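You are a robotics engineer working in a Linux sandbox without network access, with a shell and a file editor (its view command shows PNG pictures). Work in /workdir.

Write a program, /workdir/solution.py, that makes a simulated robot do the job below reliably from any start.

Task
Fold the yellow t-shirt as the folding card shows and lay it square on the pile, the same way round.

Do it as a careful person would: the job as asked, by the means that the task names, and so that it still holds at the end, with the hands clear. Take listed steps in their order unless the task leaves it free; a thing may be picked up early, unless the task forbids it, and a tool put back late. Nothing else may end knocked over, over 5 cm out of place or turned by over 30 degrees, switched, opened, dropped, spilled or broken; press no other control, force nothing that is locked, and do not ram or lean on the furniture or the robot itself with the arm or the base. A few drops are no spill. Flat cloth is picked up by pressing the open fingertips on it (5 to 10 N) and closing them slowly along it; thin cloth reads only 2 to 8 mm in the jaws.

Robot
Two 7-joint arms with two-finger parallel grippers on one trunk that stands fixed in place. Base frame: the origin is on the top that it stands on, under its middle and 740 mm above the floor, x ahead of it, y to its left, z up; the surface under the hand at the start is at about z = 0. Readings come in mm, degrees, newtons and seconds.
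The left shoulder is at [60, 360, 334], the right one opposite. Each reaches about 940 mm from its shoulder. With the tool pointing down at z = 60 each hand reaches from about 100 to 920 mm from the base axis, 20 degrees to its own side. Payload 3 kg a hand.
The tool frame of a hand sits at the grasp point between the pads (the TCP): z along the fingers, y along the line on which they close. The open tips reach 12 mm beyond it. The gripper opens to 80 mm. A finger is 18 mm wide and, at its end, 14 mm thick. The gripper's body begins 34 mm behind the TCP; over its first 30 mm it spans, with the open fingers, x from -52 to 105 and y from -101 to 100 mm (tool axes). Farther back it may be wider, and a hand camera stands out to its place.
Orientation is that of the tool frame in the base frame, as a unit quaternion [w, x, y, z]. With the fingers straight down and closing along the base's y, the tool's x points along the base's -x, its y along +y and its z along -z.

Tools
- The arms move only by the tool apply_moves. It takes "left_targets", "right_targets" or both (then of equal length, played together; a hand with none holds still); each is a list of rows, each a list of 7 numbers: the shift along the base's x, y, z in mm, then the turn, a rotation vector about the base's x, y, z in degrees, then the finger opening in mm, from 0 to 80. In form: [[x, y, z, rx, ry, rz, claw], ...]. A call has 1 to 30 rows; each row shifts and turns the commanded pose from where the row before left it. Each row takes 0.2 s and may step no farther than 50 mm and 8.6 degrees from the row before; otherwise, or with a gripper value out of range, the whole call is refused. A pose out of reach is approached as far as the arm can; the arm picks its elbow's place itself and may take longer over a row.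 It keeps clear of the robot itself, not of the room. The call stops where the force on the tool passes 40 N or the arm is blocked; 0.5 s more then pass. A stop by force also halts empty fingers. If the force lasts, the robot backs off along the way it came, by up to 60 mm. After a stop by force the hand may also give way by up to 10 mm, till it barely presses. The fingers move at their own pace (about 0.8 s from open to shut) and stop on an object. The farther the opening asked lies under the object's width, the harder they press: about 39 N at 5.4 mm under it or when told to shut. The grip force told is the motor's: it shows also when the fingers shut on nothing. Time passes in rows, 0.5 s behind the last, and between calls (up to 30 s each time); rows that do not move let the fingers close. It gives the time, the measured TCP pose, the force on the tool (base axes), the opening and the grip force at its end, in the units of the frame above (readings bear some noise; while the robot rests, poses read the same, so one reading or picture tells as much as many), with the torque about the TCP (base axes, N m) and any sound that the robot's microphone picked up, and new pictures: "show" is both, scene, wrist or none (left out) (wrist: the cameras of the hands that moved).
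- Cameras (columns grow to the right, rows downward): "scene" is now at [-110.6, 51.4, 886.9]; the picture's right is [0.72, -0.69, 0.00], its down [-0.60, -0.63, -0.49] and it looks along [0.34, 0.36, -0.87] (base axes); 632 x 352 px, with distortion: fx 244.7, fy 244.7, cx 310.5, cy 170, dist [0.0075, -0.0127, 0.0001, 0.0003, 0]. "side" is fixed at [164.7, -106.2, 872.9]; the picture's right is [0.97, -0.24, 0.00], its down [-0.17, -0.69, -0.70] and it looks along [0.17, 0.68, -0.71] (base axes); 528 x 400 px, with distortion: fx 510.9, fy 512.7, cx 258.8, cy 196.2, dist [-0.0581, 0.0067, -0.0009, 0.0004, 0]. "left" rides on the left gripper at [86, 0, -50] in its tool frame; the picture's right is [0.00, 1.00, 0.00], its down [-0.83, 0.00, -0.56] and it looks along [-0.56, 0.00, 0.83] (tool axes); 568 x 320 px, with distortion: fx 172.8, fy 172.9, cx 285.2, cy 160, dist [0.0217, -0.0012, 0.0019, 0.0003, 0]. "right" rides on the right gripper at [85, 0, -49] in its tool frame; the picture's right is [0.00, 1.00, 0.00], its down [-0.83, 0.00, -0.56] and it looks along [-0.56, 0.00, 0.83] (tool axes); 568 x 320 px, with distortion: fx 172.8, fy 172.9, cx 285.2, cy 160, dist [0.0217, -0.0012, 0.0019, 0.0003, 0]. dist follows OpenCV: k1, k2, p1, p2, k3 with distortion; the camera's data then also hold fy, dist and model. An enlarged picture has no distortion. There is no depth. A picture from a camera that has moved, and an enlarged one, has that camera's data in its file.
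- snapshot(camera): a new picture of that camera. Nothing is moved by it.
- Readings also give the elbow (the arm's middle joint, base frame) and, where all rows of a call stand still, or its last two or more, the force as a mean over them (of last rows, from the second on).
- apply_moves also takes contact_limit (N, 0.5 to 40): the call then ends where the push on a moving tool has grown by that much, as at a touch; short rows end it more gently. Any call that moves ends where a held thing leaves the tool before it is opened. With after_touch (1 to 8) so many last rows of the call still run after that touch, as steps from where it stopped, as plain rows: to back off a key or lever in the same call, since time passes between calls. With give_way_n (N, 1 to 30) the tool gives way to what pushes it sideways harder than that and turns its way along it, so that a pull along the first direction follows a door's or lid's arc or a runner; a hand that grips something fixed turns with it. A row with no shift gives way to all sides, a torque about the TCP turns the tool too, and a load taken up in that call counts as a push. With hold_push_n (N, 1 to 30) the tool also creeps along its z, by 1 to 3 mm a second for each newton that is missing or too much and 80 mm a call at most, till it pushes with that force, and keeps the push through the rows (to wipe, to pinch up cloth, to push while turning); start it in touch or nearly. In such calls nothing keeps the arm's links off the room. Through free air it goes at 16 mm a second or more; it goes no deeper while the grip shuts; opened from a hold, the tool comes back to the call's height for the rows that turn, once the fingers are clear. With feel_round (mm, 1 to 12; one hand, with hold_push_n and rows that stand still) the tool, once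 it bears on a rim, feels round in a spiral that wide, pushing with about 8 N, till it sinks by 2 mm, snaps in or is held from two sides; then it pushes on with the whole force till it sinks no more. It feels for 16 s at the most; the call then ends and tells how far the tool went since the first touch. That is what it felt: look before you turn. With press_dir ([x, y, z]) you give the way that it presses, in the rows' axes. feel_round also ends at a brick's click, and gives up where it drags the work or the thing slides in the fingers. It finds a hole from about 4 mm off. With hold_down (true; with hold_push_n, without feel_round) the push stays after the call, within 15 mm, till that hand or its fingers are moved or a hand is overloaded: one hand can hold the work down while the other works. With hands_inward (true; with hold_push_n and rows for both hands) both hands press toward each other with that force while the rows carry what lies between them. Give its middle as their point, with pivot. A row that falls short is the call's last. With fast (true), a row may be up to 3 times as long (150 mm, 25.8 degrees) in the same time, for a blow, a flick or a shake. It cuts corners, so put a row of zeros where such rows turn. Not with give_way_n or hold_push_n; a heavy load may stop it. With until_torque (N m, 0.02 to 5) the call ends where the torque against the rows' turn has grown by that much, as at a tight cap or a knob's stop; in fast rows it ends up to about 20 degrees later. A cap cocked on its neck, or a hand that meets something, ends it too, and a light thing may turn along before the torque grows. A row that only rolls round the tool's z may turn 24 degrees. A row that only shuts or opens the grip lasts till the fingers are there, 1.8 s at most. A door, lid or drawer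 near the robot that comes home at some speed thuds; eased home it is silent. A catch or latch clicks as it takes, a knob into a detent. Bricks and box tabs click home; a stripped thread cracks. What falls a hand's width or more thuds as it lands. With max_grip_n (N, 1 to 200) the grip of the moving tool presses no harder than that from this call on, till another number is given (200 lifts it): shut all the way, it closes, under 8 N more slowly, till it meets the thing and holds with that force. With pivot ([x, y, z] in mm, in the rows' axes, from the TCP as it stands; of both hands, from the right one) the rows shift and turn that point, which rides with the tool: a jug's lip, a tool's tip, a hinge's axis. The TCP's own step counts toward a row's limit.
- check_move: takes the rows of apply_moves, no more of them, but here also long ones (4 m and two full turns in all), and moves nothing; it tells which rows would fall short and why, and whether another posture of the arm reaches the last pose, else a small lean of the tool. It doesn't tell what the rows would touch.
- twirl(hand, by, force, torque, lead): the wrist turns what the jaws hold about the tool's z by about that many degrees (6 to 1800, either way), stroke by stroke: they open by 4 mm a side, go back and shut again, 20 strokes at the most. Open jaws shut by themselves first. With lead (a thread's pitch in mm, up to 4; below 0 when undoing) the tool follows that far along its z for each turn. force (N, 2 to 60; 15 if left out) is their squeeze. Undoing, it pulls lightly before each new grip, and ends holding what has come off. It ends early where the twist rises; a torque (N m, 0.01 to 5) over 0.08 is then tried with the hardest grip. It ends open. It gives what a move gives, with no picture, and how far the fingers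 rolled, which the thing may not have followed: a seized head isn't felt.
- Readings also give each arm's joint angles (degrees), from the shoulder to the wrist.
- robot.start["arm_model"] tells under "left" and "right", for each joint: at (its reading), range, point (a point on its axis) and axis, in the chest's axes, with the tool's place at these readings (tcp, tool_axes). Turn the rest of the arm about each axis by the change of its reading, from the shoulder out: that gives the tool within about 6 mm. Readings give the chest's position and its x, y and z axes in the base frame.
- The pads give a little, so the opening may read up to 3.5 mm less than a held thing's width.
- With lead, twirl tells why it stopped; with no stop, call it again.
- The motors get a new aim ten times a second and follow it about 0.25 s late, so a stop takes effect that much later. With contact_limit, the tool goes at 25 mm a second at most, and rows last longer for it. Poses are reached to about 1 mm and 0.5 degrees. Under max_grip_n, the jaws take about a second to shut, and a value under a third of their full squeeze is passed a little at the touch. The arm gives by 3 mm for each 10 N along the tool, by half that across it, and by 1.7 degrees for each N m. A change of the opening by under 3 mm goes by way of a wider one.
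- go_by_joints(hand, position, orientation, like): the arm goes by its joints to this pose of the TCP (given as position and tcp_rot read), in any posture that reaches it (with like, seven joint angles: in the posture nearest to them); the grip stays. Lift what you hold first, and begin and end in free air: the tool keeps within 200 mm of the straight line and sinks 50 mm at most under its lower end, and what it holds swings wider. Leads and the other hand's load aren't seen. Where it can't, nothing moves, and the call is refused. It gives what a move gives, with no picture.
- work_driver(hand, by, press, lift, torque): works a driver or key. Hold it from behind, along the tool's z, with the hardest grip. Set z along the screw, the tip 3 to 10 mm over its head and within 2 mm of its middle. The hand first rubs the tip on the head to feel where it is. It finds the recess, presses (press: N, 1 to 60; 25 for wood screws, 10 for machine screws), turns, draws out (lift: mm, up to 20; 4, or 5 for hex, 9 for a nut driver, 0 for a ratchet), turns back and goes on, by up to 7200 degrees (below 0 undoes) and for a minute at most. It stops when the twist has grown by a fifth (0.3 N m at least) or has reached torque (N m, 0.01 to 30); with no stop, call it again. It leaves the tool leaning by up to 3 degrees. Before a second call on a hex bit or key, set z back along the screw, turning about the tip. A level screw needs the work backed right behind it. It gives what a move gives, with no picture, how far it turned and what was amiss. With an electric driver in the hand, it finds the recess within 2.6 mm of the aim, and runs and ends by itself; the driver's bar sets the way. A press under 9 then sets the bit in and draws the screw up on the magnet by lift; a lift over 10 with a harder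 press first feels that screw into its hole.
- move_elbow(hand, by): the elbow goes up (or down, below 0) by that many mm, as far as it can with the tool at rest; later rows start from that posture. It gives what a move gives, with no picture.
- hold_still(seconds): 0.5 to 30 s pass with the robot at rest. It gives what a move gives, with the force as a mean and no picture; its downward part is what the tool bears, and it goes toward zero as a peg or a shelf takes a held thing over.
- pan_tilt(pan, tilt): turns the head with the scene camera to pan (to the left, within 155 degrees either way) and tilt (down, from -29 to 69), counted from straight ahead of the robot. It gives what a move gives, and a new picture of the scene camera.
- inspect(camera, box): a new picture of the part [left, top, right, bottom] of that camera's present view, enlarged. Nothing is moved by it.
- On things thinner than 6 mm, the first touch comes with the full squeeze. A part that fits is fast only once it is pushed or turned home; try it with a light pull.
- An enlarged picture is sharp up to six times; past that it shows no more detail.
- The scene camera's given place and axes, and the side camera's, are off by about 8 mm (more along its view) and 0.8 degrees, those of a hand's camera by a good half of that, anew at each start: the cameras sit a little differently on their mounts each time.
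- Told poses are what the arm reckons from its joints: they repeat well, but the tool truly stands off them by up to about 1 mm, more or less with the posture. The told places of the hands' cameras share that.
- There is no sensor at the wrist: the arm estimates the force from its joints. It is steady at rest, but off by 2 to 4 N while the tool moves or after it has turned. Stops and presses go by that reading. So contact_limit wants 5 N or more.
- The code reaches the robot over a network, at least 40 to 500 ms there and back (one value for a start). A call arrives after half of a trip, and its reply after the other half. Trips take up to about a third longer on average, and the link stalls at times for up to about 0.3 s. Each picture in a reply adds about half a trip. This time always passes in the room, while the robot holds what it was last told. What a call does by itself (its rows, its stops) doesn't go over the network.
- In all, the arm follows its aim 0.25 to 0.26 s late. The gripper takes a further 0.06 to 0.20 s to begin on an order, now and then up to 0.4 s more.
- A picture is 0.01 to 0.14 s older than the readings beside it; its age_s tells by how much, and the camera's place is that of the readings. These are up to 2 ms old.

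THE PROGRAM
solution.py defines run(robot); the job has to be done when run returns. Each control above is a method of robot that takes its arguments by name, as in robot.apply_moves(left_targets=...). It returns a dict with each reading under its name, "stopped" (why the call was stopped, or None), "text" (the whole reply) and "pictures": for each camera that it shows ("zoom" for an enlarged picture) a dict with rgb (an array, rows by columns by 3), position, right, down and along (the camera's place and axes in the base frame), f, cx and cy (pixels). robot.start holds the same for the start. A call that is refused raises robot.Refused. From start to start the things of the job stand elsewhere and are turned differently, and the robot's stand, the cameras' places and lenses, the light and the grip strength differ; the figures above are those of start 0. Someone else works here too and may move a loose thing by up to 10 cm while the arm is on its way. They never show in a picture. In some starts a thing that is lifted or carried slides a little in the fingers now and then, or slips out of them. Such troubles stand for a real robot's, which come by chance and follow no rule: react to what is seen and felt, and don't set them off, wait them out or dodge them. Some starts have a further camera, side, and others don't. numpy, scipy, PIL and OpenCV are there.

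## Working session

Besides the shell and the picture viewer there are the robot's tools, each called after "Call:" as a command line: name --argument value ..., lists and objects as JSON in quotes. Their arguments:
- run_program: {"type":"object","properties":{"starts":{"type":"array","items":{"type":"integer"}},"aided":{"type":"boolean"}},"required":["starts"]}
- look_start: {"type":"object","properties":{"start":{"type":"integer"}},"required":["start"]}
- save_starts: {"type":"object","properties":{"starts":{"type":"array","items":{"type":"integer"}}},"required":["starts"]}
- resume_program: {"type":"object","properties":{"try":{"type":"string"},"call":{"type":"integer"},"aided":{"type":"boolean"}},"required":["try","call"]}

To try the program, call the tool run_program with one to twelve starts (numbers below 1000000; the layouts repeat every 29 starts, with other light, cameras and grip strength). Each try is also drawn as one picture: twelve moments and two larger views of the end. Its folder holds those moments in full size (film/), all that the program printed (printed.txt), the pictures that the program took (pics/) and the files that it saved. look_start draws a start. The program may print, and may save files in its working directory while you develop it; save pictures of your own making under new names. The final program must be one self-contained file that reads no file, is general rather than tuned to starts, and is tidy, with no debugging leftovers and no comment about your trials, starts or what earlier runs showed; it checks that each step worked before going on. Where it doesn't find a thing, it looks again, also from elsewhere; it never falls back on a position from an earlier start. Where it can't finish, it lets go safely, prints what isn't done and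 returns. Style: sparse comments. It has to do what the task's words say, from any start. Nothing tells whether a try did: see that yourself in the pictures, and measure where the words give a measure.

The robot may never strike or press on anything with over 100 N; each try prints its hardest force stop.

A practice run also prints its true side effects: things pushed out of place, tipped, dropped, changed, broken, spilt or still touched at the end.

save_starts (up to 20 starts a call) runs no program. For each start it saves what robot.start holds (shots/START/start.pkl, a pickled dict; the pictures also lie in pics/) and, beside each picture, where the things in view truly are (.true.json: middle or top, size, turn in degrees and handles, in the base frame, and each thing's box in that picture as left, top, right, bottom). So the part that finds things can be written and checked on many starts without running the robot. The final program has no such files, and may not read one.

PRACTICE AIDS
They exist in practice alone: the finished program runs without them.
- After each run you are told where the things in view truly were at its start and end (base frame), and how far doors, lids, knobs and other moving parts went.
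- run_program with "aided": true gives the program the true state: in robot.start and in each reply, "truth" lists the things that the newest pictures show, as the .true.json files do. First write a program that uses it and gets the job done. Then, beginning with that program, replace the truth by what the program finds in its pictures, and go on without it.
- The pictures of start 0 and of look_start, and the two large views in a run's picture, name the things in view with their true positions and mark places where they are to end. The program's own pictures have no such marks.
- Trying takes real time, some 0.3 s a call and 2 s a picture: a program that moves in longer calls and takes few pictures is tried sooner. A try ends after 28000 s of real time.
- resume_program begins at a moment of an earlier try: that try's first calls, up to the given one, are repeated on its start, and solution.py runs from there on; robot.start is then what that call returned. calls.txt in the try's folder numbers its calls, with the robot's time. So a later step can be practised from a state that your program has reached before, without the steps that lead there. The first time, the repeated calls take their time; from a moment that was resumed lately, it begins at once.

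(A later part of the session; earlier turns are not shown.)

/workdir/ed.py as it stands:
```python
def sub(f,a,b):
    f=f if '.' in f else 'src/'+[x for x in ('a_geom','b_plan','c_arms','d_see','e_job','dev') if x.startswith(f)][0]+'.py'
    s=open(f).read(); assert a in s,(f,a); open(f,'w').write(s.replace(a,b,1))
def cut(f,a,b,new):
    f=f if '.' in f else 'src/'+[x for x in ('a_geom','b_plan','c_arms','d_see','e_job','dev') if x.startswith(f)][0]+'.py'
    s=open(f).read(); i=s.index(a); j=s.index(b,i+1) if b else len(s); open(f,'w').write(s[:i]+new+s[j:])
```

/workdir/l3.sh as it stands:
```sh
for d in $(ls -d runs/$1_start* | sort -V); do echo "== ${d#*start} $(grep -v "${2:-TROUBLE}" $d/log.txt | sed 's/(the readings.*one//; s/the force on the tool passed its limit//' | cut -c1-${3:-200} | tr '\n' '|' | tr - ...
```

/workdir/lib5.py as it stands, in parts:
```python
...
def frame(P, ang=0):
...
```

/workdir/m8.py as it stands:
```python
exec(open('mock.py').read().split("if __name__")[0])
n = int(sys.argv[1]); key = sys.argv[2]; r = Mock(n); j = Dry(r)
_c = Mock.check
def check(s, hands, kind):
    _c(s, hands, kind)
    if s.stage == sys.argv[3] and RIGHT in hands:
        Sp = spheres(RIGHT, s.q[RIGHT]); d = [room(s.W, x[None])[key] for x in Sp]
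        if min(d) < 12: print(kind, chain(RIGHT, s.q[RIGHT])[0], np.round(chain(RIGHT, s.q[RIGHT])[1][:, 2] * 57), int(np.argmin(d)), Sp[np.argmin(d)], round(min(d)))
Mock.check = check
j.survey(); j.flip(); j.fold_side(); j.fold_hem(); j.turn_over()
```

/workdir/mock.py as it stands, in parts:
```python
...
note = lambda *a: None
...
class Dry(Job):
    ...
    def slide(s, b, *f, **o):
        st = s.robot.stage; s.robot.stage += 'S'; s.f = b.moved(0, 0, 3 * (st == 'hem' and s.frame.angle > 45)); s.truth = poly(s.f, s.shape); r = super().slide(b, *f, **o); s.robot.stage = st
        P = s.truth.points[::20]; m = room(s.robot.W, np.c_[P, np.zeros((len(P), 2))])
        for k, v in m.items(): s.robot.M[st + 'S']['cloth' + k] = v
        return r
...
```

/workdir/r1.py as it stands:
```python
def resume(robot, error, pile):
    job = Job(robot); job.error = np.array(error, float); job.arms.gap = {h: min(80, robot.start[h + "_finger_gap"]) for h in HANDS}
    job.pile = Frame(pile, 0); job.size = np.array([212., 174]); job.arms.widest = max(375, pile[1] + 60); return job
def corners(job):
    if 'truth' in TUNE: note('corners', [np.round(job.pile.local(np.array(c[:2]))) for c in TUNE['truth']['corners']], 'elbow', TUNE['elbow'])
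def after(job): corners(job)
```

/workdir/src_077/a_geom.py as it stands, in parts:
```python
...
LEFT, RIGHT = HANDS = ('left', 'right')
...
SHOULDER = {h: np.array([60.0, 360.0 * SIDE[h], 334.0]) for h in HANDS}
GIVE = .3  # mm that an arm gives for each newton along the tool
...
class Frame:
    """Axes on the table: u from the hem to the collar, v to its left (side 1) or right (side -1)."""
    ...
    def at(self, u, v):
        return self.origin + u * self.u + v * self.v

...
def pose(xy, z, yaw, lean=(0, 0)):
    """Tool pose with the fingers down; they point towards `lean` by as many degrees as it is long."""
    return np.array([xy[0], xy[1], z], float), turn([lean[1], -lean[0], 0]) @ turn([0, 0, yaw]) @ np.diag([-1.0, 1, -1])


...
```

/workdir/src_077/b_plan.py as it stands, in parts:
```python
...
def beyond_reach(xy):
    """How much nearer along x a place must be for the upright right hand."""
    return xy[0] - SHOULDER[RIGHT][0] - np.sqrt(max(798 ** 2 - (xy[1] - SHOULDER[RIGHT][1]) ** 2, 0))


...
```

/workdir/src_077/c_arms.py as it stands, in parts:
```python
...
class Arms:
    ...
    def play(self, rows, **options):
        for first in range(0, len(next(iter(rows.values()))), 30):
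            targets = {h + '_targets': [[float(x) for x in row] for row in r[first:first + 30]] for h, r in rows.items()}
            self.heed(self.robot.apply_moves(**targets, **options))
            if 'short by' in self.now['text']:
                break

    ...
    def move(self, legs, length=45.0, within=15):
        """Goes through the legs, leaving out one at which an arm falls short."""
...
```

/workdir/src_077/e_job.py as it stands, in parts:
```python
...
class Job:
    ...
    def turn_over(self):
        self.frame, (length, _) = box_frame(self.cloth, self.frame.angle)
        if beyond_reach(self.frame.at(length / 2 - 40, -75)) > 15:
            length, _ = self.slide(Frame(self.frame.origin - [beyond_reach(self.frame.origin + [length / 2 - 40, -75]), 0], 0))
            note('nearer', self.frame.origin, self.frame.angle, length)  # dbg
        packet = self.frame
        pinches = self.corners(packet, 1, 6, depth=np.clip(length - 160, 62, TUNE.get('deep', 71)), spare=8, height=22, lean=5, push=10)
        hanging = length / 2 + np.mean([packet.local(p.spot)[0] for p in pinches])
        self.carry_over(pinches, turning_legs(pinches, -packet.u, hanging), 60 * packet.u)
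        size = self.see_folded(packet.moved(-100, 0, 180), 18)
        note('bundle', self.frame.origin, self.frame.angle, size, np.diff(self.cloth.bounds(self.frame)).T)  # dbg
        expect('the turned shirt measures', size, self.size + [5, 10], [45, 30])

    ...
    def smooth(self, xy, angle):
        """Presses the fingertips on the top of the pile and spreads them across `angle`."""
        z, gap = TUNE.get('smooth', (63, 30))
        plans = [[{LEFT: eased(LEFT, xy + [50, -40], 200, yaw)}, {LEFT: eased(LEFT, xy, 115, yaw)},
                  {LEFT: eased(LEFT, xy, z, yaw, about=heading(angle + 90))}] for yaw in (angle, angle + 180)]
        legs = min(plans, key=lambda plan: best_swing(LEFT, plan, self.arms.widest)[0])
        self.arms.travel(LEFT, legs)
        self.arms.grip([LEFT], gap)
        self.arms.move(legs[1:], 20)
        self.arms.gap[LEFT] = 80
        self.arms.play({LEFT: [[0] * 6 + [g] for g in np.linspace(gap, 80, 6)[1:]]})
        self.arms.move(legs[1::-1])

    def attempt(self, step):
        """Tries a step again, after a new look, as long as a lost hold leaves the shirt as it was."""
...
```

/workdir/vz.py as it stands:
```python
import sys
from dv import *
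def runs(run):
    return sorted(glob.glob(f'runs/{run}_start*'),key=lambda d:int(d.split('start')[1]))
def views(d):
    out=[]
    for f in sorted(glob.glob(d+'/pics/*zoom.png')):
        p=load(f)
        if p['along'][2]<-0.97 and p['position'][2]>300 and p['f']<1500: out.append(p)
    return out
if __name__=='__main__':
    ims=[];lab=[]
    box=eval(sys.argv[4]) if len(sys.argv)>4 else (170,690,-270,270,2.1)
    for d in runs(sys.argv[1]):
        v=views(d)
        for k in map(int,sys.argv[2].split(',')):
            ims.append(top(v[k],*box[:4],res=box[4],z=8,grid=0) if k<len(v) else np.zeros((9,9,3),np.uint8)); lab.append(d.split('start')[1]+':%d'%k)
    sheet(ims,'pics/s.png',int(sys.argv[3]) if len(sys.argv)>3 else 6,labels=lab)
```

Call:
run_program --starts '[469,474,475,477,478,480,481,483,484,488,492,500]'

```text
start 469: the program ran to its end; ended at 198 s after 103 calls; force stops 0; side effects: none; picture: runs/077_start469/film.png
truly, at the start (base frame, mm): yellow t-shirt middle [436.0, 0.0, 2.0], its own corners (two of the hem, then the upper outer ends) [[193.0, 150.0, 2.0], [217.0, -182.0, 2.0], [568.0, -243.0, 3.0], [533.0, 260.0, 3.0]], the middle of its top edge [639.0, 15.0, 2.0], 100% lying open; folding card middle [672.0, 443.0, 107.0], turned -90.0 degrees; leaflet middle [689.0, -500.0, 133.0], turned -90.0 degrees; small wire guard middle [350.0, -410.0, 77.0], turned -90.0 degrees; black thumb nut middle [436.0, -496.0, 70.0], turned -90.0 degrees; spinner nut middle [350.0, -410.0, 61.0], turned -90.0 degrees; cracked propeller middle [350.0, -410.0, 40.0], turned -70.0 degrees; exhaust fan middle [350.0, -410.0, 37.0], turned -90.0 degrees; black thumb nut middle [264.0, -324.0, 70.0], turned -90.0 degrees
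truly, at the end (base frame, mm): yellow t-shirt middle [335.0, 381.0, 53.0], its own corners (two of the hem, then the upper outer ends) [[436.0, 398.0, 52.0], [431.0, 347.0, 55.0], [370.0, 380.0, 69.0], [355.0, 362.0, 46.0]], the middle of its top edge [436.0, 361.0, 49.0], 26% lying open; small wire guard middle [350.0, -410.0, 77.0], turned -90.0 degrees; black thumb nut middle [436.0, -496.0, 70.0], turned -90.0 degrees; spinner nut middle [350.0, -410.0, 61.0], turned -90.0 degrees; cracked propeller middle [350.0, -410.0, 40.0], turned -70.0 degrees; exhaust fan middle [350.0, -410.0, 37.0], turned -90.0 degrees; black thumb nut middle [264.0, -324.0, 70.0], turned -90.0 degrees; folded red t-shirt middle [343.0, 375.0, 31.0], turned -101.0 degrees; folded blue t-shirt middle [353.0, 373.0, 10.0], turned -104.0 degrees; leaflet middle [689.0, -500.0, 133.0], turned -90.0 degrees; folding card middle [672.0, 443.0, 107.0], turned -90.0 degrees

start 474: the program ran to its end; ended at 232 s after 103 calls; force stops 0; side effects: none; picture: runs/077_start474/film.png
truly, at the start (base frame, mm): yellow t-shirt middle [436.0, 0.0, 2.0], its own corners (two of the hem, then the upper outer ends) [[193.0, 150.0, 2.0], [217.0, -182.0, 2.0], [568.0, -243.0, 3.0], [533.0, 260.0, 3.0]], the middle of its top edge [639.0, 15.0, 2.0], 100% lying open; folding card middle [664.0, 400.0, 107.0], turned -98.0 degrees; folded red t-shirt middle [335.0, 371.0, 31.0], turned -100.0 degrees; folded blue t-shirt middle [345.0, 368.0, 10.0], turned -102.0 degrees; leaflet middle [689.0, -500.0, 133.0], turned -90.0 degrees; black thumb nut middle [436.0, -496.0, 70.0], turned -90.0 degrees; small wire guard middle [350.0, -410.0, 77.0], turned -90.0 degrees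; cracked propeller middle [350.0, -410.0, 40.0], turned -70.0 degrees; exhaust fan middle [350.0, -410.0, 37.0], turned -90.0 degrees; black thumb nut middle [264.0, -324.0, 70.0], turned -90.0 degrees
truly, at the end (base frame, mm): yellow t-shirt middle [326.0, 379.0, 52.0], its own corners (two of the hem, then the upper outer ends) [[425.0, 405.0, 51.0], [418.0, 340.0, 48.0], [351.0, 401.0, 54.0], [343.0, 332.0, 51.0]], the middle of its top edge [431.0, 364.0, 47.0], 27% lying open; small wire guard middle [350.0, -410.0, 77.0], turned -90.0 degrees; black thumb nut middle [436.0, -496.0, 70.0], turned -90.0 degrees; cracked propeller middle [350.0, -410.0, 40.0], turned -70.0 degrees; exhaust fan middle [350.0, -410.0, 37.0], turned -90.0 degrees; black thumb nut middle [264.0, -324.0, 70.0], turned -90.0 degrees; folded red t-shirt middle [335.0, 371.0, 31.0], turned -100.0 degrees; folded blue t-shirt middle [345.0, 368.0, 10.0], turned -102.0 degrees; folding card middle [664.0, 400.0, 107.0], turned -98.0 degrees; leaflet middle [689.0, -500.0, 133.0], turned -90.0 degrees

start 475: the program ran to its end; ended at 214 s after 102 calls; force stops 1, the hardest at 40 N; side effects: none; picture: runs/077_start475/film.png
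truly, at the start (base frame, mm): yellow t-shirt middle [436.0, 0.0, 2.0], its own corners (two of the hem, then the upper outer ends) [[193.0, 150.0, 2.0], [217.0, -182.0, 2.0], [568.0, -243.0, 3.0], [533.0, 260.0, 3.0]], the middle of its top edge [639.0, 15.0, 2.0], 100% lying open; small wire guard middle [350.0, -410.0, 77.0], turned -90.0 degrees; spinner nut middle [350.0, -410.0, 61.0], turned -90.0 degrees; black thumb nut middle [436.0, -496.0, 70.0], turned -90.0 degrees; folding card middle [666.0, 418.0, 107.0], turned -89.0 degrees; cracked propeller middle [350.0, -410.0, 40.0], turned -70.0 degrees; black thumb nut middle [264.0, -324.0, 70.0], turned -90.0 degrees; exhaust fan middle [350.0, -410.0, 37.0], turned -90.0 degrees; leaflet middle [689.0, -500.0, 133.0], turned -90.0 degrees; folded red t-shirt middle [347.0, 392.0, 31.0], turned -94.0 degrees; folded blue t-shirt middle [357.0, 391.0, 10.0], turned -97.0 degrees
truly, at the end (base frame, mm): yellow t-shirt middle [334.0, 400.0, 54.0], its own corners (two of the hem, then the upper outer ends) [[408.0, 420.0, 57.0], [423.0, 375.0, 51.0], [382.0, 410.0, 69.0], [371.0, 366.0, 52.0]], the middle of its top edge [439.0, 419.0, 43.0], 27% lying open; small wire guard middle [350.0, -410.0, 77.0], turned -90.0 degrees; black thumb nut middle [436.0, -496.0, 70.0], turned -90.0 degrees; spinner nut middle [350.0, -410.0, 61.0], turned -90.0 degrees; cracked propeller middle [350.0, -410.0, 40.0], turned -70.0 degrees; exhaust fan middle [350.0, -410.0, 37.0], turned -90.0 degrees; black thumb nut middle [264.0, -324.0, 70.0], turned -90.0 degrees; folded red t-shirt middle [345.0, 393.0, 31.0], turned -92.0 degrees; folded blue t-shirt middle [356.0, 392.0, 10.0], turned -96.0 degrees; folding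 card middle [666.0, 418.0, 107.0], turned -89.0 degrees; leaflet middle [689.0, -500.0, 133.0], turned -90.0 degrees

start 477: the program ran to its end; ended at 204 s after 103 calls; force stops 0; side effects: none; picture: runs/077_start477/film.png
truly, at the start (base frame, mm): yellow t-shirt middle [436.0, 0.0, 2.0], its own corners (two of the hem, then the upper outer ends) [[193.0, 150.0, 2.0], [217.0, -182.0, 2.0], [568.0, -243.0, 3.0], [533.0, 260.0, 3.0]], the middle of its top edge [639.0, 15.0, 2.0], 100% lying open; folding card middle [668.0, 418.0, 107.0], turned -96.0 degrees; folded red t-shirt middle [351.0, 371.0, 31.0], turned -88.0 degrees; leaflet middle [689.0, -500.0, 133.0], turned -90.0 degrees; folded blue t-shirt middle [361.0, 376.0, 10.0], turned -91.0 degrees; small wire guard middle [350.0, -410.0, 77.0], turned -90.0 degrees; black thumb nut middle [436.0, -496.0, 70.0], turned -90.0 degrees; spinner nut middle [350.0, -410.0, 61.0], turned -90.0 degrees; cracked propeller middle [350.0, -410.0, 40.0], turned -70.0 degrees; exhaust fan middle [350.0, -410.0, 37.0], turned -90.0 degrees; black thumb nut middle [264.0, -324.0, 70.0], turned -90.0 degrees
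truly, at the end (base frame, mm): yellow t-shirt middle [339.0, 375.0, 53.0], its own corners (two of the hem, then the upper outer ends) [[421.0, 408.0, 51.0], [436.0, 352.0, 50.0], [367.0, 412.0, 58.0], [379.0, 337.0, 55.0]], the middle of its top edge [444.0, 381.0, 43.0], 27% lying open; small wire guard middle [350.0, -410.0, 77.0], turned -90.0 degrees; black thumb nut middle [436.0, -496.0, 70.0], turned -90.0 degrees; spinner nut middle [350.0, -410.0, 61.0], turned -90.0 degrees; cracked propeller middle [350.0, -410.0, 40.0], turned -70.0 degrees; exhaust fan middle [350.0, -410.0, 37.0], turned -90.0 degrees; black thumb nut middle [264.0, -324.0, 70.0], turned -90.0 degrees; folded red t-shirt middle [351.0, 371.0, 31.0], turned -88.0 degrees; folded blue t-shirt middle [361.0, 376.0, 10.0], turned -91.0 degrees; folding card middle [668.0, 418.0, 107.0], turned -96.0 degrees; leaflet middle [689.0, -500.0, 133.0], turned -90.0 degrees

start 478: the program ran to its end; ended at 225 s after 114 calls; force stops 0; side effects: none; picture: runs/077_start478/film.png
truly, at the start (base frame, mm): yellow t-shirt middle [436.0, 200.0, 2.0], its own corners (two of the hem, then the upper outer ends) [[193.0, 350.0, 2.0], [217.0, 18.0, 2.0], [568.0, -43.0, 3.0], [533.0, 460.0, 3.0]], the middle of its top edge [639.0, 215.0, 2.0], 100% lying open; folded red t-shirt middle [241.0, 547.0, 31.0], turned -85.0 degrees; folding card middle [689.0, 535.0, 107.0], turned -90.0 degrees; small wire guard middle [350.0, -210.0, 77.0], turned -90.0 degrees; folded blue t-shirt middle [253.0, 555.0, 10.0], turned -87.0 degrees; spinner nut middle [350.0, -210.0, 61.0], turned -90.0 degrees; black thumb nut middle [264.0, -124.0, 70.0], turned -90.0 degrees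; cracked propeller middle [350.0, -210.0, 40.0], turned -70.0 degrees; exhaust fan middle [350.0, -210.0, 37.0], turned -90.0 degrees; black thumb nut middle [436.0, -296.0, 70.0], turned -90.0 degrees; leaflet middle [689.0, -300.0, 133.0], turned -90.0 degrees
truly, at the end (base frame, mm): yellow t-shirt middle [226.0, 549.0, 53.0], its own corners (two of the hem, then the upper outer ends) [[311.0, 595.0, 52.0], [318.0, 531.0, 57.0], [255.0, 567.0, 67.0], [259.0, 514.0, 50.0]], the middle of its top edge [331.0, 543.0, 46.0], 27% lying open; black thumb nut middle [436.0, -296.0, 70.0], turned -90.0 degrees; folded red t-shirt middle [241.0, 547.0, 31.0], turned -85.0 degrees; folded blue t-shirt middle [253.0, 555.0, 10.0], turned -87.0 degrees; small wire guard middle [350.0, -210.0, 77.0], turned -90.0 degrees; scrap tray middle [472.0, -450.0, 13.0], turned -90.0 degrees; spinner nut middle [350.0, -210.0, 61.0], turned -90.0 degrees; new propeller middle [270.0, -435.0, 13.0], turned -93.0 degrees; cracked propeller middle [350.0, -210.0, 40.0], turned -70.0 degrees; exhaust fan middle [350.0, -210.0, 37.0], turned -90.0 degrees; leaflet middle [689.0, -300.0, 133.0], turned -90.0 degrees

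start 480: the program ran to its end; ended at 193 s after 99 calls; force stops 0; side effects: none; picture: runs/077_start480/film.png
truly, at the start (base frame, mm): yellow t-shirt middle [436.0, 0.0, 2.0], its own corners (two of the hem, then the upper outer ends) [[193.0, 150.0, 2.0], [217.0, -182.0, 2.0], [568.0, -243.0, 3.0], [533.0, 260.0, 3.0]], the middle of its top edge [639.0, 15.0, 2.0], 100% lying open; leaflet middle [689.0, -500.0, 133.0], turned -90.0 degrees; folding card middle [645.0, 439.0, 107.0], turned -87.0 degrees; black thumb nut middle [436.0, -496.0, 70.0], turned -90.0 degrees; small wire guard middle [350.0, -410.0, 77.0], turned -90.0 degrees; folded red t-shirt middle [340.0, 373.0, 31.0], turned -72.0 degrees; cracked propeller middle [350.0, -410.0, 40.0], turned -70.0 degrees; exhaust fan middle [350.0, -410.0, 37.0], turned -90.0 degrees; folded blue t-shirt middle [349.0, 383.0, 10.0], turned -75.0 degrees; black thumb nut middle [264.0, -324.0, 70.0], turned -90.0 degrees
truly, at the end (base frame, mm): yellow t-shirt middle [331.0, 370.0, 54.0], its own corners (two of the hem, then the upper outer ends) [[401.0, 433.0, 53.0], [431.0, 371.0, 45.0], [353.0, 405.0, 62.0], [375.0, 329.0, 51.0]], the middle of its top edge [435.0, 399.0, 43.0], 26% lying open; small wire guard middle [350.0, -410.0, 77.0], turned -90.0 degrees; black thumb nut middle [436.0, -496.0, 70.0], turned -90.0 degrees; cracked propeller middle [350.0, -410.0, 40.0], turned -70.0 degrees; exhaust fan middle [350.0, -410.0, 37.0], turned -90.0 degrees; black thumb nut middle [264.0, -324.0, 70.0], turned -90.0 degrees; folded red t-shirt middle [340.0, 373.0, 31.0], turned -72.0 degrees; folded blue t-shirt middle [349.0, 383.0, 10.0], turned -75.0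 degrees; folding card middle [645.0, 439.0, 107.0], turned -87.0 degrees; leaflet middle [689.0, -500.0, 133.0], turned -90.0 degrees

start 481: the program ran to its end; ended at 220 s after 112 calls; force stops 0; side effects: none; picture: runs/077_start481/film.png
truly, at the start (base frame, mm): yellow t-shirt middle [436.0, -99.0, 2.0], its own corners (two of the hem, then the upper outer ends) [[193.0, 50.0, 2.0], [217.0, -282.0, 2.0], [568.0, -343.0, 3.0], [533.0, 160.0, 3.0]], the middle of its top edge [639.0, -85.0, 2.0], 100% lying open; folding card middle [627.0, 349.0, 107.0], turned -85.0 degrees; small wire guard middle [350.0, -510.0, 77.0], turned -90.0 degrees; black thumb nut middle [264.0, -424.0, 70.0], turned -90.0 degrees; spinner nut middle [350.0, -510.0, 61.0], turned -90.0 degrees; cracked propeller middle [350.0, -510.0, 40.0], turned -70.0 degrees; exhaust fan middle [350.0, -510.0, 37.0], turned -90.0 degrees; black thumb nut middle [436.0, -596.0, 70.0], turned -90.0 degrees; leaflet middle [689.0, -600.0, 133.0], turned -90.0 degrees
truly, at the end (base frame, mm): yellow t-shirt middle [271.0, 191.0, 54.0], its own corners (two of the hem, then the upper outer ends) [[375.0, 227.0, 49.0], [352.0, 175.0, 50.0], [302.0, 219.0, 46.0], [295.0, 160.0, 64.0]], the middle of its top edge [377.0, 181.0, 50.0], 27% lying open; small wire guard middle [350.0, -510.0, 77.0], turned -90.0 degrees; spinner nut middle [350.0, -510.0, 61.0], turned -90.0 degrees; black thumb nut middle [264.0, -424.0, 70.0], turned -90.0 degrees; black thumb nut middle [436.0, -596.0, 70.0], turned -90.0 degrees; folded red t-shirt middle [270.0, 191.0, 31.0], turned -90.0 degrees; cracked propeller middle [350.0, -510.0, 40.0], turned -70.0 degrees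; exhaust fan middle [350.0, -510.0, 37.0], turned -90.0 degrees; folded blue t-shirt middle [280.0, 192.0, 10.0], turned -93.0 degrees

start 483: the program ran to its end; ended at 227 s after 109 calls; force stops 0; side effects: none; picture: runs/077_start483/film.png
truly, at the start (base frame, mm): yellow t-shirt middle [436.0, 201.0, 2.0], its own corners (two of the hem, then the upper outer ends) [[193.0, 350.0, 2.0], [217.0, 18.0, 2.0], [568.0, -43.0, 3.0], [533.0, 460.0, 3.0]], the middle of its top edge [638.0, 215.0, 2.0], 100% lying open; folding card middle [652.0, 621.0, 107.0], turned -87.0 degrees; folded red t-shirt middle [214.0, 555.0, 31.0], turned -90.0 degrees; folded blue t-shirt middle [224.0, 557.0, 10.0], turned -93.0 degrees; small wire guard middle [350.0, -210.0, 77.0], turned -90.0 degrees; cracked propeller middle [350.0, -210.0, 40.0], turned -70.0 degrees; exhaust fan middle [350.0, -210.0, 37.0], turned -90.0 degrees; black thumb nut middle [436.0, -296.0, 70.0], turned -90.0 degrees; leaflet middle [689.0, -300.0, 133.0], turned -90.0 degrees
truly, at the end (base frame, mm): yellow t-shirt middle [206.0, 563.0, 53.0], its own corners (two of the hem, then the upper outer ends) [[295.0, 600.0, 51.0], [299.0, 548.0, 57.0], [225.0, 586.0, 64.0], [251.0, 524.0, 56.0]], the middle of its top edge [313.0, 575.0, 43.0], 26% lying open; black thumb nut middle [436.0, -296.0, 70.0], turned -90.0 degrees; folded red t-shirt middle [214.0, 555.0, 31.0], turned -90.0 degrees; small wire guard middle [350.0, -210.0, 77.0], turned -90.0 degrees; folded blue t-shirt middle [224.0, 557.0, 10.0], turned -93.0 degrees; scrap tray middle [472.0, -450.0, 13.0], turned -90.0 degrees; spinner nut middle [350.0, -210.0, 61.0], turned -90.0 degrees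; new propeller middle [270.0, -435.0, 13.0], turned -93.0 degrees; cracked propeller middle [350.0, -210.0, 40.0], turned -70.0 degrees; exhaust fan middle [350.0, -210.0, 37.0], turned -90.0 degrees; leaflet middle [689.0, -300.0, 133.0], turned -90.0 degrees

start 484: the program ran to its end; ended at 269 s after 114 calls; force stops 0; side effects: none; picture: runs/077_start484/film.png
truly, at the start (base frame, mm): yellow t-shirt middle [436.0, 201.0, 2.0], its own corners (two of the hem, then the upper outer ends) [[193.0, 350.0, 2.0], [217.0, 18.0, 2.0], [568.0, -43.0, 3.0], [533.0, 460.0, 3.0]], the middle of its top edge [638.0, 215.0, 2.0], 100% lying open; folding card middle [656.0, 625.0, 107.0], turned -85.0 degrees; folded red t-shirt middle [223.0, 565.0, 31.0], turned -96.0 degrees; small wire guard middle [350.0, -210.0, 77.0], turned -90.0 degrees; folded blue t-shirt middle [233.0, 562.0, 10.0], turned -98.0 degrees; black thumb nut middle [264.0, -124.0, 70.0], turned -90.0 degrees; cracked propeller middle [350.0, -210.0, 40.0], turned -70.0 degrees; exhaust fan middle [350.0, -210.0, 37.0], turned -90.0 degrees; black thumb nut middle [436.0, -296.0, 70.0], turned -90.0 degrees; leaflet middle [689.0, -300.0, 133.0], turned -90.0 degrees
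truly, at the end (base frame, mm): yellow t-shirt middle [210.0, 567.0, 53.0], its own corners (two of the hem, then the upper outer ends) [[294.0, 578.0, 50.0], [299.0, 527.0, 48.0], [245.0, 604.0, 60.0], [251.0, 530.0, 47.0]], the middle of its top edge [316.0, 562.0, 44.0], 28% lying open; black thumb nut middle [436.0, -296.0, 70.0], turned -90.0 degrees; folded red t-shirt middle [223.0, 565.0, 31.0], turned -96.0 degrees; small wire guard middle [350.0, -210.0, 77.0], turned -90.0 degrees; folded blue t-shirt middle [233.0, 562.0, 10.0], turned -98.0 degrees; scrap tray middle [472.0, -450.0, 13.0], turned -90.0 degrees; spinner nut middle [350.0, -210.0, 61.0], turned -90.0 degrees; new propeller middle [270.0, -435.0, 13.0], turned -93.0 degrees; cracked propeller middle [350.0, -210.0, 40.0], turned -70.0 degrees; exhaust fan middle [350.0, -210.0, 37.0], turned -90.0 degrees; leaflet middle [689.0, -300.0, 133.0], turned -90.0 degrees

start 488: the program ran to its end; ended at 196 s after 100 calls; force stops 0; side effects: none; picture: runs/077_start488/film.png
truly, at the start (base frame, mm): yellow t-shirt middle [436.0, 0.0, 2.0], its own corners (two of the hem, then the upper outer ends) [[193.0, 150.0, 2.0], [217.0, -182.0, 2.0], [568.0, -243.0, 3.0], [533.0, 260.0, 3.0]], the middle of its top edge [639.0, 15.0, 2.0], 100% lying open; folding card middle [600.0, 441.0, 107.0], turned -87.0 degrees; leaflet middle [689.0, -500.0, 133.0], turned -90.0 degrees; small wire guard middle [350.0, -410.0, 77.0], turned -90.0 degrees; black thumb nut middle [436.0, -496.0, 70.0], turned -90.0 degrees; cracked propeller middle [350.0, -410.0, 40.0], turned -70.0 degrees; exhaust fan middle [350.0, -410.0, 37.0], turned -90.0 degrees; black thumb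 nut middle [264.0, -324.0, 70.0], turned -90.0 degrees; folded red t-shirt middle [315.0, 386.0, 31.0], turned -121.0 degrees; folded blue t-shirt middle [323.0, 389.0, 10.0], turned -123.0 degrees
truly, at the end (base frame, mm): yellow t-shirt middle [309.0, 398.0, 53.0], its own corners (two of the hem, then the upper outer ends) [[402.0, 376.0, 50.0], [378.0, 331.0, 48.0], [343.0, 398.0, 68.0], [328.0, 359.0, 46.0]], the middle of its top edge [404.0, 353.0, 46.0], 28% lying open; small wire guard middle [350.0, -410.0, 77.0], turned -90.0 degrees; black thumb nut middle [436.0, -496.0, 70.0], turned -90.0 degrees; cracked propeller middle [350.0, -410.0, 40.0], turned -70.0 degrees; exhaust fan middle [350.0, -410.0, 37.0], turned -90.0 degrees; black thumb nut middle [264.0, -324.0, 70.0], turned -90.0 degrees; folded red t-shirt middle [315.0, 386.0, 31.0], turned -121.0 degrees; folded blue t-shirt middle [323.0, 389.0, 10.0], turned -123.0 degrees; folding card middle [600.0, 441.0, 107.0], turned -87.0 degrees; leaflet middle [689.0, -500.0, 133.0], turned -90.0 degrees

start 492: the program ran to its end; ended at 218 s after 113 calls; force stops 0; side effects: none; picture: runs/077_start492/film.png
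truly, at the start (base frame, mm): yellow t-shirt middle [436.0, 200.0, 2.0], its own corners (two of the hem, then the upper outer ends) [[193.0, 350.0, 2.0], [217.0, 18.0, 2.0], [568.0, -43.0, 3.0], [533.0, 460.0, 3.0]], the middle of its top edge [639.0, 215.0, 2.0], 100% lying open; folded red t-shirt middle [263.0, 551.0, 31.0], turned -119.0 degrees; folded blue t-shirt middle [272.0, 554.0, 10.0], turned -121.0 degrees; leaflet middle [689.0, -300.0, 133.0], turned -90.0 degrees; small wire guard middle [350.0, -210.0, 77.0], turned -90.0 degrees; cracked propeller middle [350.0, -210.0, 40.0], turned -70.0 degrees; exhaust fan middle [350.0, -210.0, 37.0], turned -90.0 degrees
truly, at the end (base frame, mm): yellow t-shirt middle [253.0, 559.0, 53.0], its own corners (two of the hem, then the upper outer ends) [[338.0, 550.0, 51.0], [326.0, 496.0, 48.0], [293.0, 574.0, 62.0], [277.0, 504.0, 50.0]], the middle of its top edge [352.0, 512.0, 44.0], 27% lying open; black thumb nut middle [436.0, -296.0, 70.0], turned -90.0 degrees; folded red t-shirt middle [263.0, 551.0, 31.0], turned -118.0 degrees; folded blue t-shirt middle [272.0, 554.0, 10.0], turned -121.0 degrees; small wire guard middle [350.0, -210.0, 77.0], turned -90.0 degrees; scrap tray middle [472.0, -450.0, 13.0], turned -90.0 degrees; spinner nut middle [350.0, -210.0, 61.0], turned -90.0 degrees; new propeller middle [270.0, -435.0, 13.0], turned -93.0 degrees; cracked propeller middle [350.0, -210.0, 40.0], turned -70.0 degrees; exhaust fan middle [350.0, -210.0, 37.0], turned -90.0 degrees; leaflet middle [689.0, -300.0, 133.0], turned -90.0 degrees

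start 500: the program ran to its end; ended at 259 s after 115 calls; force stops 0; side effects: none; picture: runs/077_start500/film.png
truly, at the start (base frame, mm): yellow t-shirt middle [402.0, 425.0, 2.0], its own corners (two of the hem, then the upper outer ends) [[161.0, 578.0, 2.0], [181.0, 245.0, 2.0], [532.0, 180.0, 3.0], [502.0, 684.0, 3.0]], the middle of its top edge [605.0, 437.0, 2.0], 100% lying open; leaflet middle [639.0, -50.0, 133.0], turned -90.0 degrees; black thumb nut middle [386.0, -46.0, 70.0], turned -90.0 degrees; small wire guard middle [300.0, 40.0, 77.0], turned -90.0 degrees; folded red t-shirt middle [274.0, 839.0, 31.0], turned -56.0 degrees; scrap tray middle [422.0, -200.0, 13.0], turned -90.0 degrees; cracked propeller middle [300.0, 40.0, 40.0], turned -70.0 degrees; exhaust fan middle [300.0, 40.0, 37.0], turned -90.0 degrees
truly, at the end (base frame, mm): yellow t-shirt middle [268.0, 829.0, 55.0], its own corners (two of the hem, then the upper outer ends) [[342.0, 913.0, 66.0], [360.0, 876.0, 56.0], [273.0, 853.0, 67.0], [291.0, 804.0, 50.0]], the middle of its top edge [326.0, 877.0, 74.0], 25% lying open; folded red t-shirt middle [274.0, 839.0, 31.0], turned -56.0 degrees; folded blue t-shirt middle [279.0, 844.0, 10.0], turned -59.0 degrees; worm shaft middle [340.0, -641.0, 19.0], turned -90.0 degrees; folding card middle [630.0, 899.0, 107.0], turned -90.0 degrees; shaft rest middle [340.0, -640.0, 11.0], turned -90.0 degrees
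```

```bash
cd /workdir; sh l3.sh 077 'mount\|spread\|^pile\|look\|top\|half\|shut' 200; python vs.py 077 all after 6 260
```

```text
== 469 strip [448 26] 0 [436 182] [[182 183 183 180 182]]|straightened -0.5 0 -0.2 -0.2|back -0 aside 12|packet [545 21] -1.6 [233 188] [[233 190]]|bundle [426 24] 181 [214 184] [[214 185]]|ready [1.4 0.2] 0.6 [213 185] [[213 186]] alpha 133|after [-0.7 1.9] 2.7 [214 178] [[-109 106] [-90 94]]|
== 474 strip [451 18.2] 1.3 [431 192] [[184 195 198 189 186]]|straightened 1.8 0.9 0.6 1|back -0 aside 11.3|packet [548 17.4] 0.5 [229 197] [[229 198]]|bundle [428 12.8] 178 [208 192] [[208 193]]|ready [2.2 -3.7] 0.8 [210 196] [[210 196]] alpha 133|after [-1.8 1.4] 0.3 [210 191] [[-107 103] [-94 98]]|
== 475 strip [446 21] -0.8 [432 184] [[171 180 186 185 179]]|straightened 1.5 -1 -1.2 -1.1|back -0 aside 6|packet [546 16.1] 3.8 [236 184] [[236 186]]|bundle [420 6.2] 188 [222 182] [[222 184]]|ready [-3.7 -6.5] 1.1 [217 184] [[217 185]] alpha 125|after [-3.8 7] 6.6 [212 192] [[-114 105] [-95 108]]|
== 477 strip [449 21] 1.3 [430 188] [[183 188 191 188 188]]|straightened -0.4 1.3 1.3 1.1|back -0 aside 9.8|packet [547 19.5] 3.6 [232 193] [[232 194]]|bundle [427 10.2] 186 [214 185] [[214 193]]|ready [-0.3 0.8] 1.2 [217 189] [[217 194]] alpha 119|after [-3.9 0.6] -1 [214 191] [[-111 103] [-95 99]]|
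== 478 strip [461 195] 1.1 [435 183] [[181 183 185 182 182]]|slid [-1 7.5] -0.5 420 [[182 185 185 182 181]]|straightened -14.2 -3.4 4.1 -1.9|back 0 aside 12|packet [596 128] 1.8 [228 191] [[228 196]]|bundle [479 117] 178 [212 186] [[212 188]]|ready [-1.1 1.6] -0.5 [214 191] [[214 193]] alpha 126|after [-4.3 -1] -2.2 [214 184] [[-111 103] [-96 96]]|
== 480 strip [448 30] 1.9 [435 183] [[187 185 181 178 180]]|straightened 5 2.2 0.5 1.9|back -0 aside 13|packet [546 27] 0.7 [235 185] [[235 187]]|bundle [421 22] 180 [224 177] [[224 178]]|ready [-3.1 -1.4] -0.6 [226 182] [[226 184]] alpha 104|after [1.4 -2] -3.5 [217 178] [[-110 111] [-94 90]]|
== 481 strip [457 -111] 5.7 [436 181] [[175 182 184 180 176]]|slid [-5 1] -1.9 422 [[174 182 184 180 177]]|straightened -6.7 -2.3 0.8 -1.7|back 0 aside 9.8|packet [588 -119] -0 [228 183] [[228 183]]|bundle [477 -123] 175 [201 185] [[201 187]]|ready [1.5 -1.8] -1.4 [203 185] [[203 187]] alpha 90|after [10.6 1.8] -2.4 [211 189] [[-95 118] [-94 100]]|
== 483 strip [462 196] 0.1 [438 182] [[179 183 183 180 177]]|slid [-3.5 7.5] 0.4 425 [[178 185 183 180 175]]|straightened -9.5 -1.3 3.2 -0.3|back 0 aside 13|packet [597 131] 3.3 [232 187] [[232 188]]|bundle [476 123] 182 [218 185] [[218 186]]|ready [1.6 -0.5] 1 [216 187] [[216 188]] alpha 131|after [0 8.9] 6.2 [215 184] [[-108 107] [-88 110]]|
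== 484 strip [464 190] 1.5 [434 183] [[177 183 183 185 186]]|slid [-3.2 8.1] -0.5 422 [[179 183 182 185 185]]|straightened -9.6 -2.7 2.1 -1.6|back 0 aside 8.3|packet [594 132] 2.4 [233 187] [[233 188]]|bundle [474 121] 179 [218 185] [[218 187]]|ready [2.7 2.2] 1 [219 185] [[219 187]] alpha 137|after [-4.5 -2.5] 2.6 [217 192] [[-113 103] [-100 99]]|
== 488 strip [447 21] 1.1 [434 191] [[183 194 195 189 191]]|straightened -2.9 -0 1.5 0.5|back -0 aside 9.7|packet [542 19.6] 2.2 [235 193] [[235 194]]|bundle [418 12.2] 182 [215 189] [[215 193]]|ready [-1.6 -1.5] 1.1 [216 191] [[216 195]] alpha 140|after [-1.4 5.7] 2.3 [217 192] [[-110 106] [-93 104]]|
== 492 strip [459 190] 0.4 [432 182] [[176 182 185 184 186]]|slid [-3.1 8] -0.7 421 [[174 185 188 185 186]]|straightened -16 -4.2 3.4 -2.6|back 0 aside 9.1|packet [599 130] 7.9 [230 191] [[230 194]]|bundle [485 111] 189 [209 190] [[209 195]]|ready [3.6 2.4] -0.4 [211 193] [[211 197]] alpha 140|after [-4.3 0.1] 1.3 [215 192] [[-113 104] [-97 103]]|
== 500 strip [361 425] 88 [432 177] [[179 182 177 173 171]]|slid [-10.5 7.1] -7.2 401 [[175 184 177 178 159]]|straightened -34 -9.5 6.6 -6.7|back 100 aside 13|packet [476 372] -8.5 [226 178] [[226 180]]|!! [right hand out of reach, approached as far as the arm can: row 5 (row 5: the arm would meet the robot's body; short by 9 mm and 2 degrees)] [[278 468 38] [-127 47 68 162 -59 48 -95]] [[248 326|bundle [342 386] 161 [210 172] [[210 175]]|ready [-6.3 2] -0.5 [211 174] [[211 176]] alpha 97|after [0.1 -8.3] -0.8 [205 183] [[-103 102] [-100 83]]|
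```

View /workdir/pics/s.png

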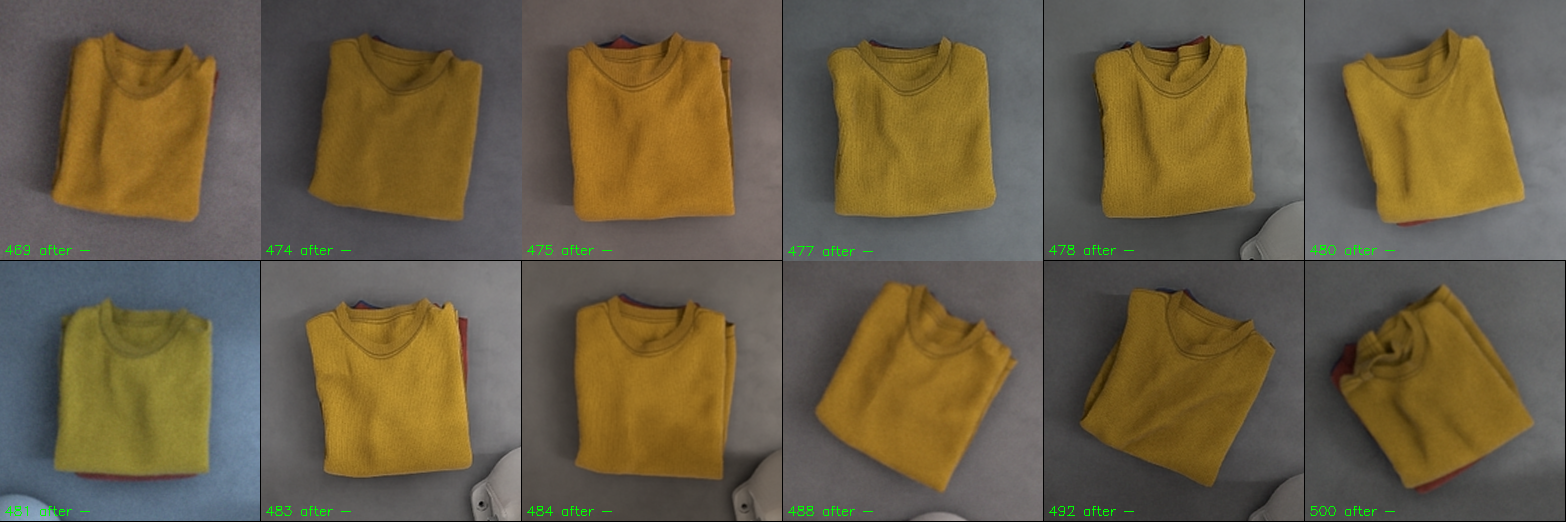

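```bash
cd /workdir && cp -r src src_077b; grep -v look runs/077_start475/log.txt | cut -c1-250 | tail -8; grep -n -i 'stop' runs/077_start475/calls.txt runs/077_start475/printed.txt | head; tail -25 runs/077_start475/calls.txt | tr '\n' ';'; python vs.py 077 500,475 packet,bundle,ready,after 4 340 full
```

```text
 shut [3.4 5.1]
packet [546 16.1] 3.8 [236 184] [[236 186]]
 shut [8.4 8.2]
bundle [420 6.2] 188 [222 182] [[222 184]]
pile [345 392] -3.3 [213 176]
ready [-3.7 -6.5] 1.1 [217 184] [[217 185]] alpha 125
 shut [7.9]
after [-3.8 7.0] 6.6 [212 192] [[-114 105] [-95 108]]
78 163.1 s apply_moves;79 164.2 s apply_moves;80 165.2 s apply_moves;81 170.7 s apply_moves;82 171.8 s apply_moves;83 173.3 s apply_moves;84 175.7 s go_by_joints;85 175.8 s inspect;86 178.6 s go_by_joints;87 180.2 s apply_moves;88 181.3 s apply_moves;89 182.4 s apply_moves;90 184.4 s apply_moves;91 190.3 s apply_moves;92 191.2 s apply_moves;93 192.9 s apply_moves;94 194.0 s apply_moves;95 195.4 s apply_moves;96 198.2 s go_by_joints;97 199.7 s apply_moves;98 202.2 s apply_moves;99 209.8 s apply_moves;100 211.5 s apply_moves;101 214.1 s go_by_joints;102 214.3 s inspect;
```

View /workdir/pics/s.png

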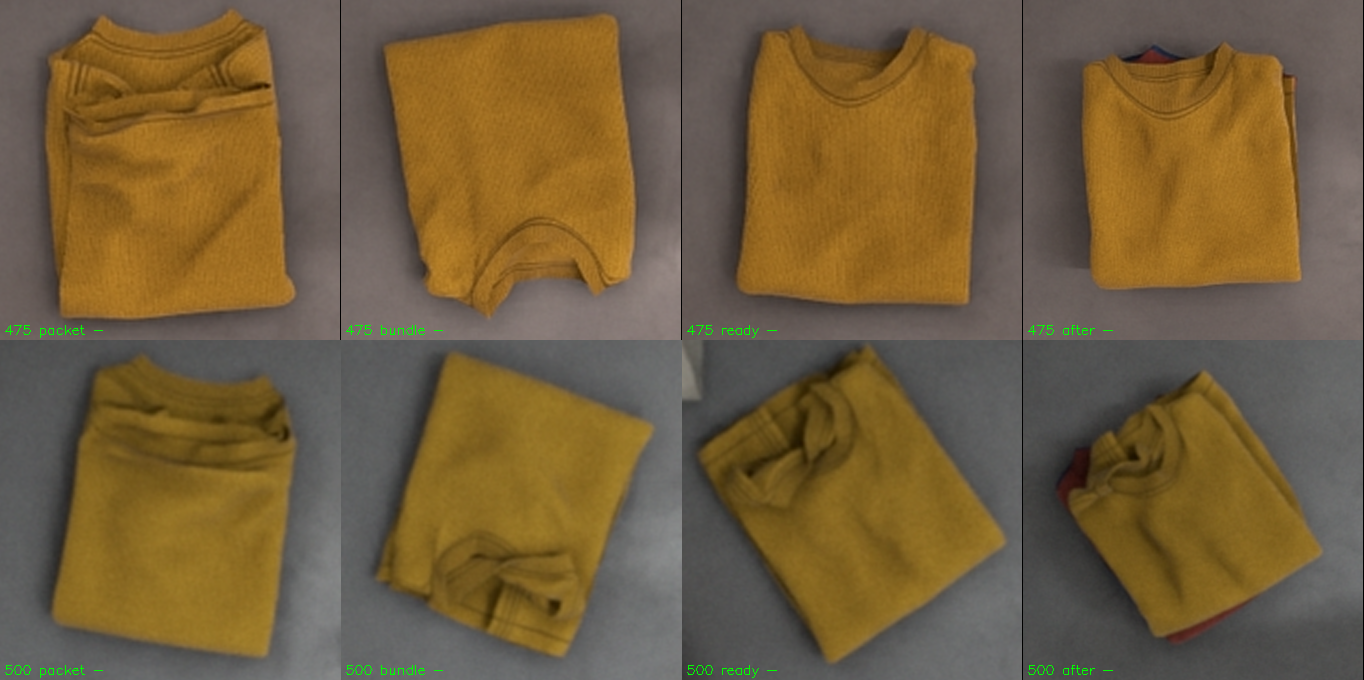

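```bash
cd /workdir && python - <<'E'
from ed import *
cut('e', "        if beyond_reach(self.frame.at(length / 2 - 40, -75)) > 15:", "            note('nearer'", '''        first, last = self.frame.at(length / 2 - 40, -75), self.frame.at(length / 2 - 355, -75)
        if beyond_reach(first) > 15 or np.linalg.norm(last - SHOULDER[LEFT][:2]) < 180:
            place = np.minimum(self.frame.origin, [np.inf, 357])
            length, _ = self.slide(Frame(place + [12 - beyond_reach(place + [length / 2 - 40, -75]), 0], 0))
''')
sub('e', """        self.arms.move(legs[1:], 20)
""", """        self.arms.move(legs[1:], 20)
        too_hard = self.arms.pose(LEFT)[0][2] - z - 20 * GIVE
        note(' smooth', too_hard, self.arms.now['left_contact_force'])  # dbg
        if too_hard > 0:
            self.arms.play({LEFT: [[0, 0, 1.3 * too_hard, 0, 0, 0, gap]]})
""")
E
sh mk.sh r1.py; (echo 7 0 1 21 | xargs -n1 -P2 python mock.py); python m8.py 7 leaf turn;  python m8.py 7 fan turn; python m8.py 0 fan turn; python rb.py j1.py '077_start500 packet job.frame=Frame([0,0],a); job.turn_over(); job.stack()' '077_start475 ready job.frame=Frame([0,0],p[2]); job.stack()'
```

```text
0 [  0. 450.] a 132 back 100 {'turnr': 11, 'stackl': 9} side rjointJ=-9 rjoint=-9 | hem rleaf=12 | turn arms=13
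7 [-50. 450.] a 132 back 100 {'turnr': 11, 'stackl': 9} flip rfan=11 | side rjointJ=-36 rleaf=8 rjoint=-36 | hemS clothfront=2 | hem arms=-7 rleaf=3 rbase=13 | turn arms=13 rleaf=8
21 [  0. 300.] a 140 back 70 {'stackl': 9} flip arms=8 | side lleaf=0 rfan=2 | turn rleaf=11
1 [  0. 300.] a 106 back 70 {'stackl': 9} flip arms=8 | side lleaf=0 rfan=2 | turn rleaf=11
 [546. 279.  22.] [ -5.  10. -56.] 18 [551. 191.  69.  27.] 8
 [544. 279.  22.] [ -5.  10. -56.] 18 [549. 191.  69.  27.] 9
 [544. 279.  22.] [ -5.  10. -56.] 18 [549. 191.  69.  27.] 9
 [544. 279.  30.] [ -5.  10. -56.] 18 [549. 191.  77.  27.] 11
077_start500 call 70 156.4
077_start475 call 85 175.8
```

Call:
resume_program --try "077_start500" --call 70

```text
start 500: the program ran to its end; ended at 279 s after 59 calls; force stops 0; side effects: none; picture: runs/078_start500/film.png
truly, at the start (base frame, mm): yellow t-shirt middle [402.0, 425.0, 2.0], its own corners (two of the hem, then the upper outer ends) [[161.0, 578.0, 2.0], [181.0, 245.0, 2.0], [532.0, 180.0, 3.0], [502.0, 684.0, 3.0]], the middle of its top edge [605.0, 437.0, 2.0], 100% lying open; leaflet middle [639.0, -50.0, 133.0], turned -90.0 degrees; black thumb nut middle [386.0, -46.0, 70.0], turned -90.0 degrees; small wire guard middle [300.0, 40.0, 77.0], turned -90.0 degrees; folded red t-shirt middle [274.0, 839.0, 31.0], turned -56.0 degrees; scrap tray middle [422.0, -200.0, 13.0], turned -90.0 degrees; cracked propeller middle [300.0, 40.0, 40.0], turned -70.0 degrees; exhaust fan middle [300.0, 40.0, 37.0], turned -90.0 degrees
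truly, at the end (base frame, mm): yellow t-shirt middle [272.0, 831.0, 54.0], its own corners (two of the hem, then the upper outer ends) [[336.0, 923.0, 57.0], [375.0, 874.0, 49.0], [278.0, 860.0, 62.0], [303.0, 806.0, 51.0]], the middle of its top edge [348.0, 897.0, 61.0], 26% lying open; folded red t-shirt middle [274.0, 839.0, 31.0], turned -56.0 degrees; folded blue t-shirt middle [279.0, 844.0, 10.0], turned -59.0 degrees; worm shaft middle [340.0, -641.0, 19.0], turned -90.0 degrees; shaft rest middle [340.0, -640.0, 11.0], turned -90.0 degrees
```

Call:
resume_program --try "077_start475" --call 85

```text
start 475: the program ran to its end; ended at 216 s after 21 calls; force stops 1, the hardest at 40 N; side effects: none; picture: runs/079_start475/film.png
truly, at the start (base frame, mm): yellow t-shirt middle [436.0, 0.0, 2.0], its own corners (two of the hem, then the upper outer ends) [[193.0, 150.0, 2.0], [217.0, -182.0, 2.0], [568.0, -243.0, 3.0], [533.0, 260.0, 3.0]], the middle of its top edge [639.0, 15.0, 2.0], 100% lying open; small wire guard middle [350.0, -410.0, 77.0], turned -90.0 degrees; spinner nut middle [350.0, -410.0, 61.0], turned -90.0 degrees; black thumb nut middle [436.0, -496.0, 70.0], turned -90.0 degrees; folding card middle [666.0, 418.0, 107.0], turned -89.0 degrees; cracked propeller middle [350.0, -410.0, 40.0], turned -70.0 degrees; black thumb nut middle [264.0, -324.0, 70.0], turned -90.0 degrees; exhaust fan middle [350.0, -410.0, 37.0], turned -90.0 degrees; leaflet middle [689.0, -500.0, 133.0], turned -90.0 degrees; folded red t-shirt middle [347.0, 392.0, 31.0], turned -94.0 degrees; folded blue t-shirt middle [357.0, 391.0, 10.0], turned -97.0 degrees
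truly, at the end (base frame, mm): yellow t-shirt middle [339.0, 396.0, 54.0], its own corners (two of the hem, then the upper outer ends) [[415.0, 415.0, 56.0], [426.0, 365.0, 51.0], [389.0, 404.0, 69.0], [375.0, 360.0, 50.0]], the middle of its top edge [446.0, 408.0, 46.0], 27% lying open; small wire guard middle [350.0, -410.0, 77.0], turned -90.0 degrees; black thumb nut middle [436.0, -496.0, 70.0], turned -90.0 degrees; spinner nut middle [350.0, -410.0, 61.0], turned -90.0 degrees; cracked propeller middle [350.0, -410.0, 40.0], turned -70.0 degrees; exhaust fan middle [350.0, -410.0, 37.0], turned -90.0 degrees; folded red t-shirt middle [347.0, 392.0, 31.0], turned -94.0 degrees; black thumb nut middle [264.0, -324.0, 70.0], turned -90.0 degrees; folded blue t-shirt middle [357.0, 391.0, 10.0], turned -97.0 degrees; folding card middle [666.0, 418.0, 107.0], turned -89.0 degrees; leaflet middle [689.0, -500.0, 133.0], turned -90.0 degrees
```

```bash
cd /workdir; for d in runs/078* runs/079*; do echo "== $d"; grep -v '^look\|probe' $d/log.txt | cut -c1-250; done; tail -6 runs/079*/calls.txt; python vs.py 078 all nearer,bundle,ready,after 4 340 full
```

```text
== runs/078_start500
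nearer [473 360] 3.1 229
 shut [8.2 7.0]
bundle [319 348] 181 [208 174] [[208 178]]
pile [270 838] 35 [213 175]
ready [-2.0 0.4] 2.1 [212 175] [[212 177]] alpha 97
 shut [7.0]
 smooth -4.1 [1.2 -1.1 8.6]
after [3.6 -9.1] -0.3 [206 190] [[-100 107] [-104 87]]
== runs/079_start475
pile [345 392] -3.3 [213 176]
 shut [8.2]
 smooth -4.4 [-0.4 -0.7 6.5]
after [0.8 2.8] 3.3 [214 192] [[-108 107] [-95 103]]
101 205.6 s apply_moves
102 208.1 s apply_moves
103 210.8 s apply_moves
104 212.5 s apply_moves
105 215.9 s go_by_joints
106 216.1 s inspect
```

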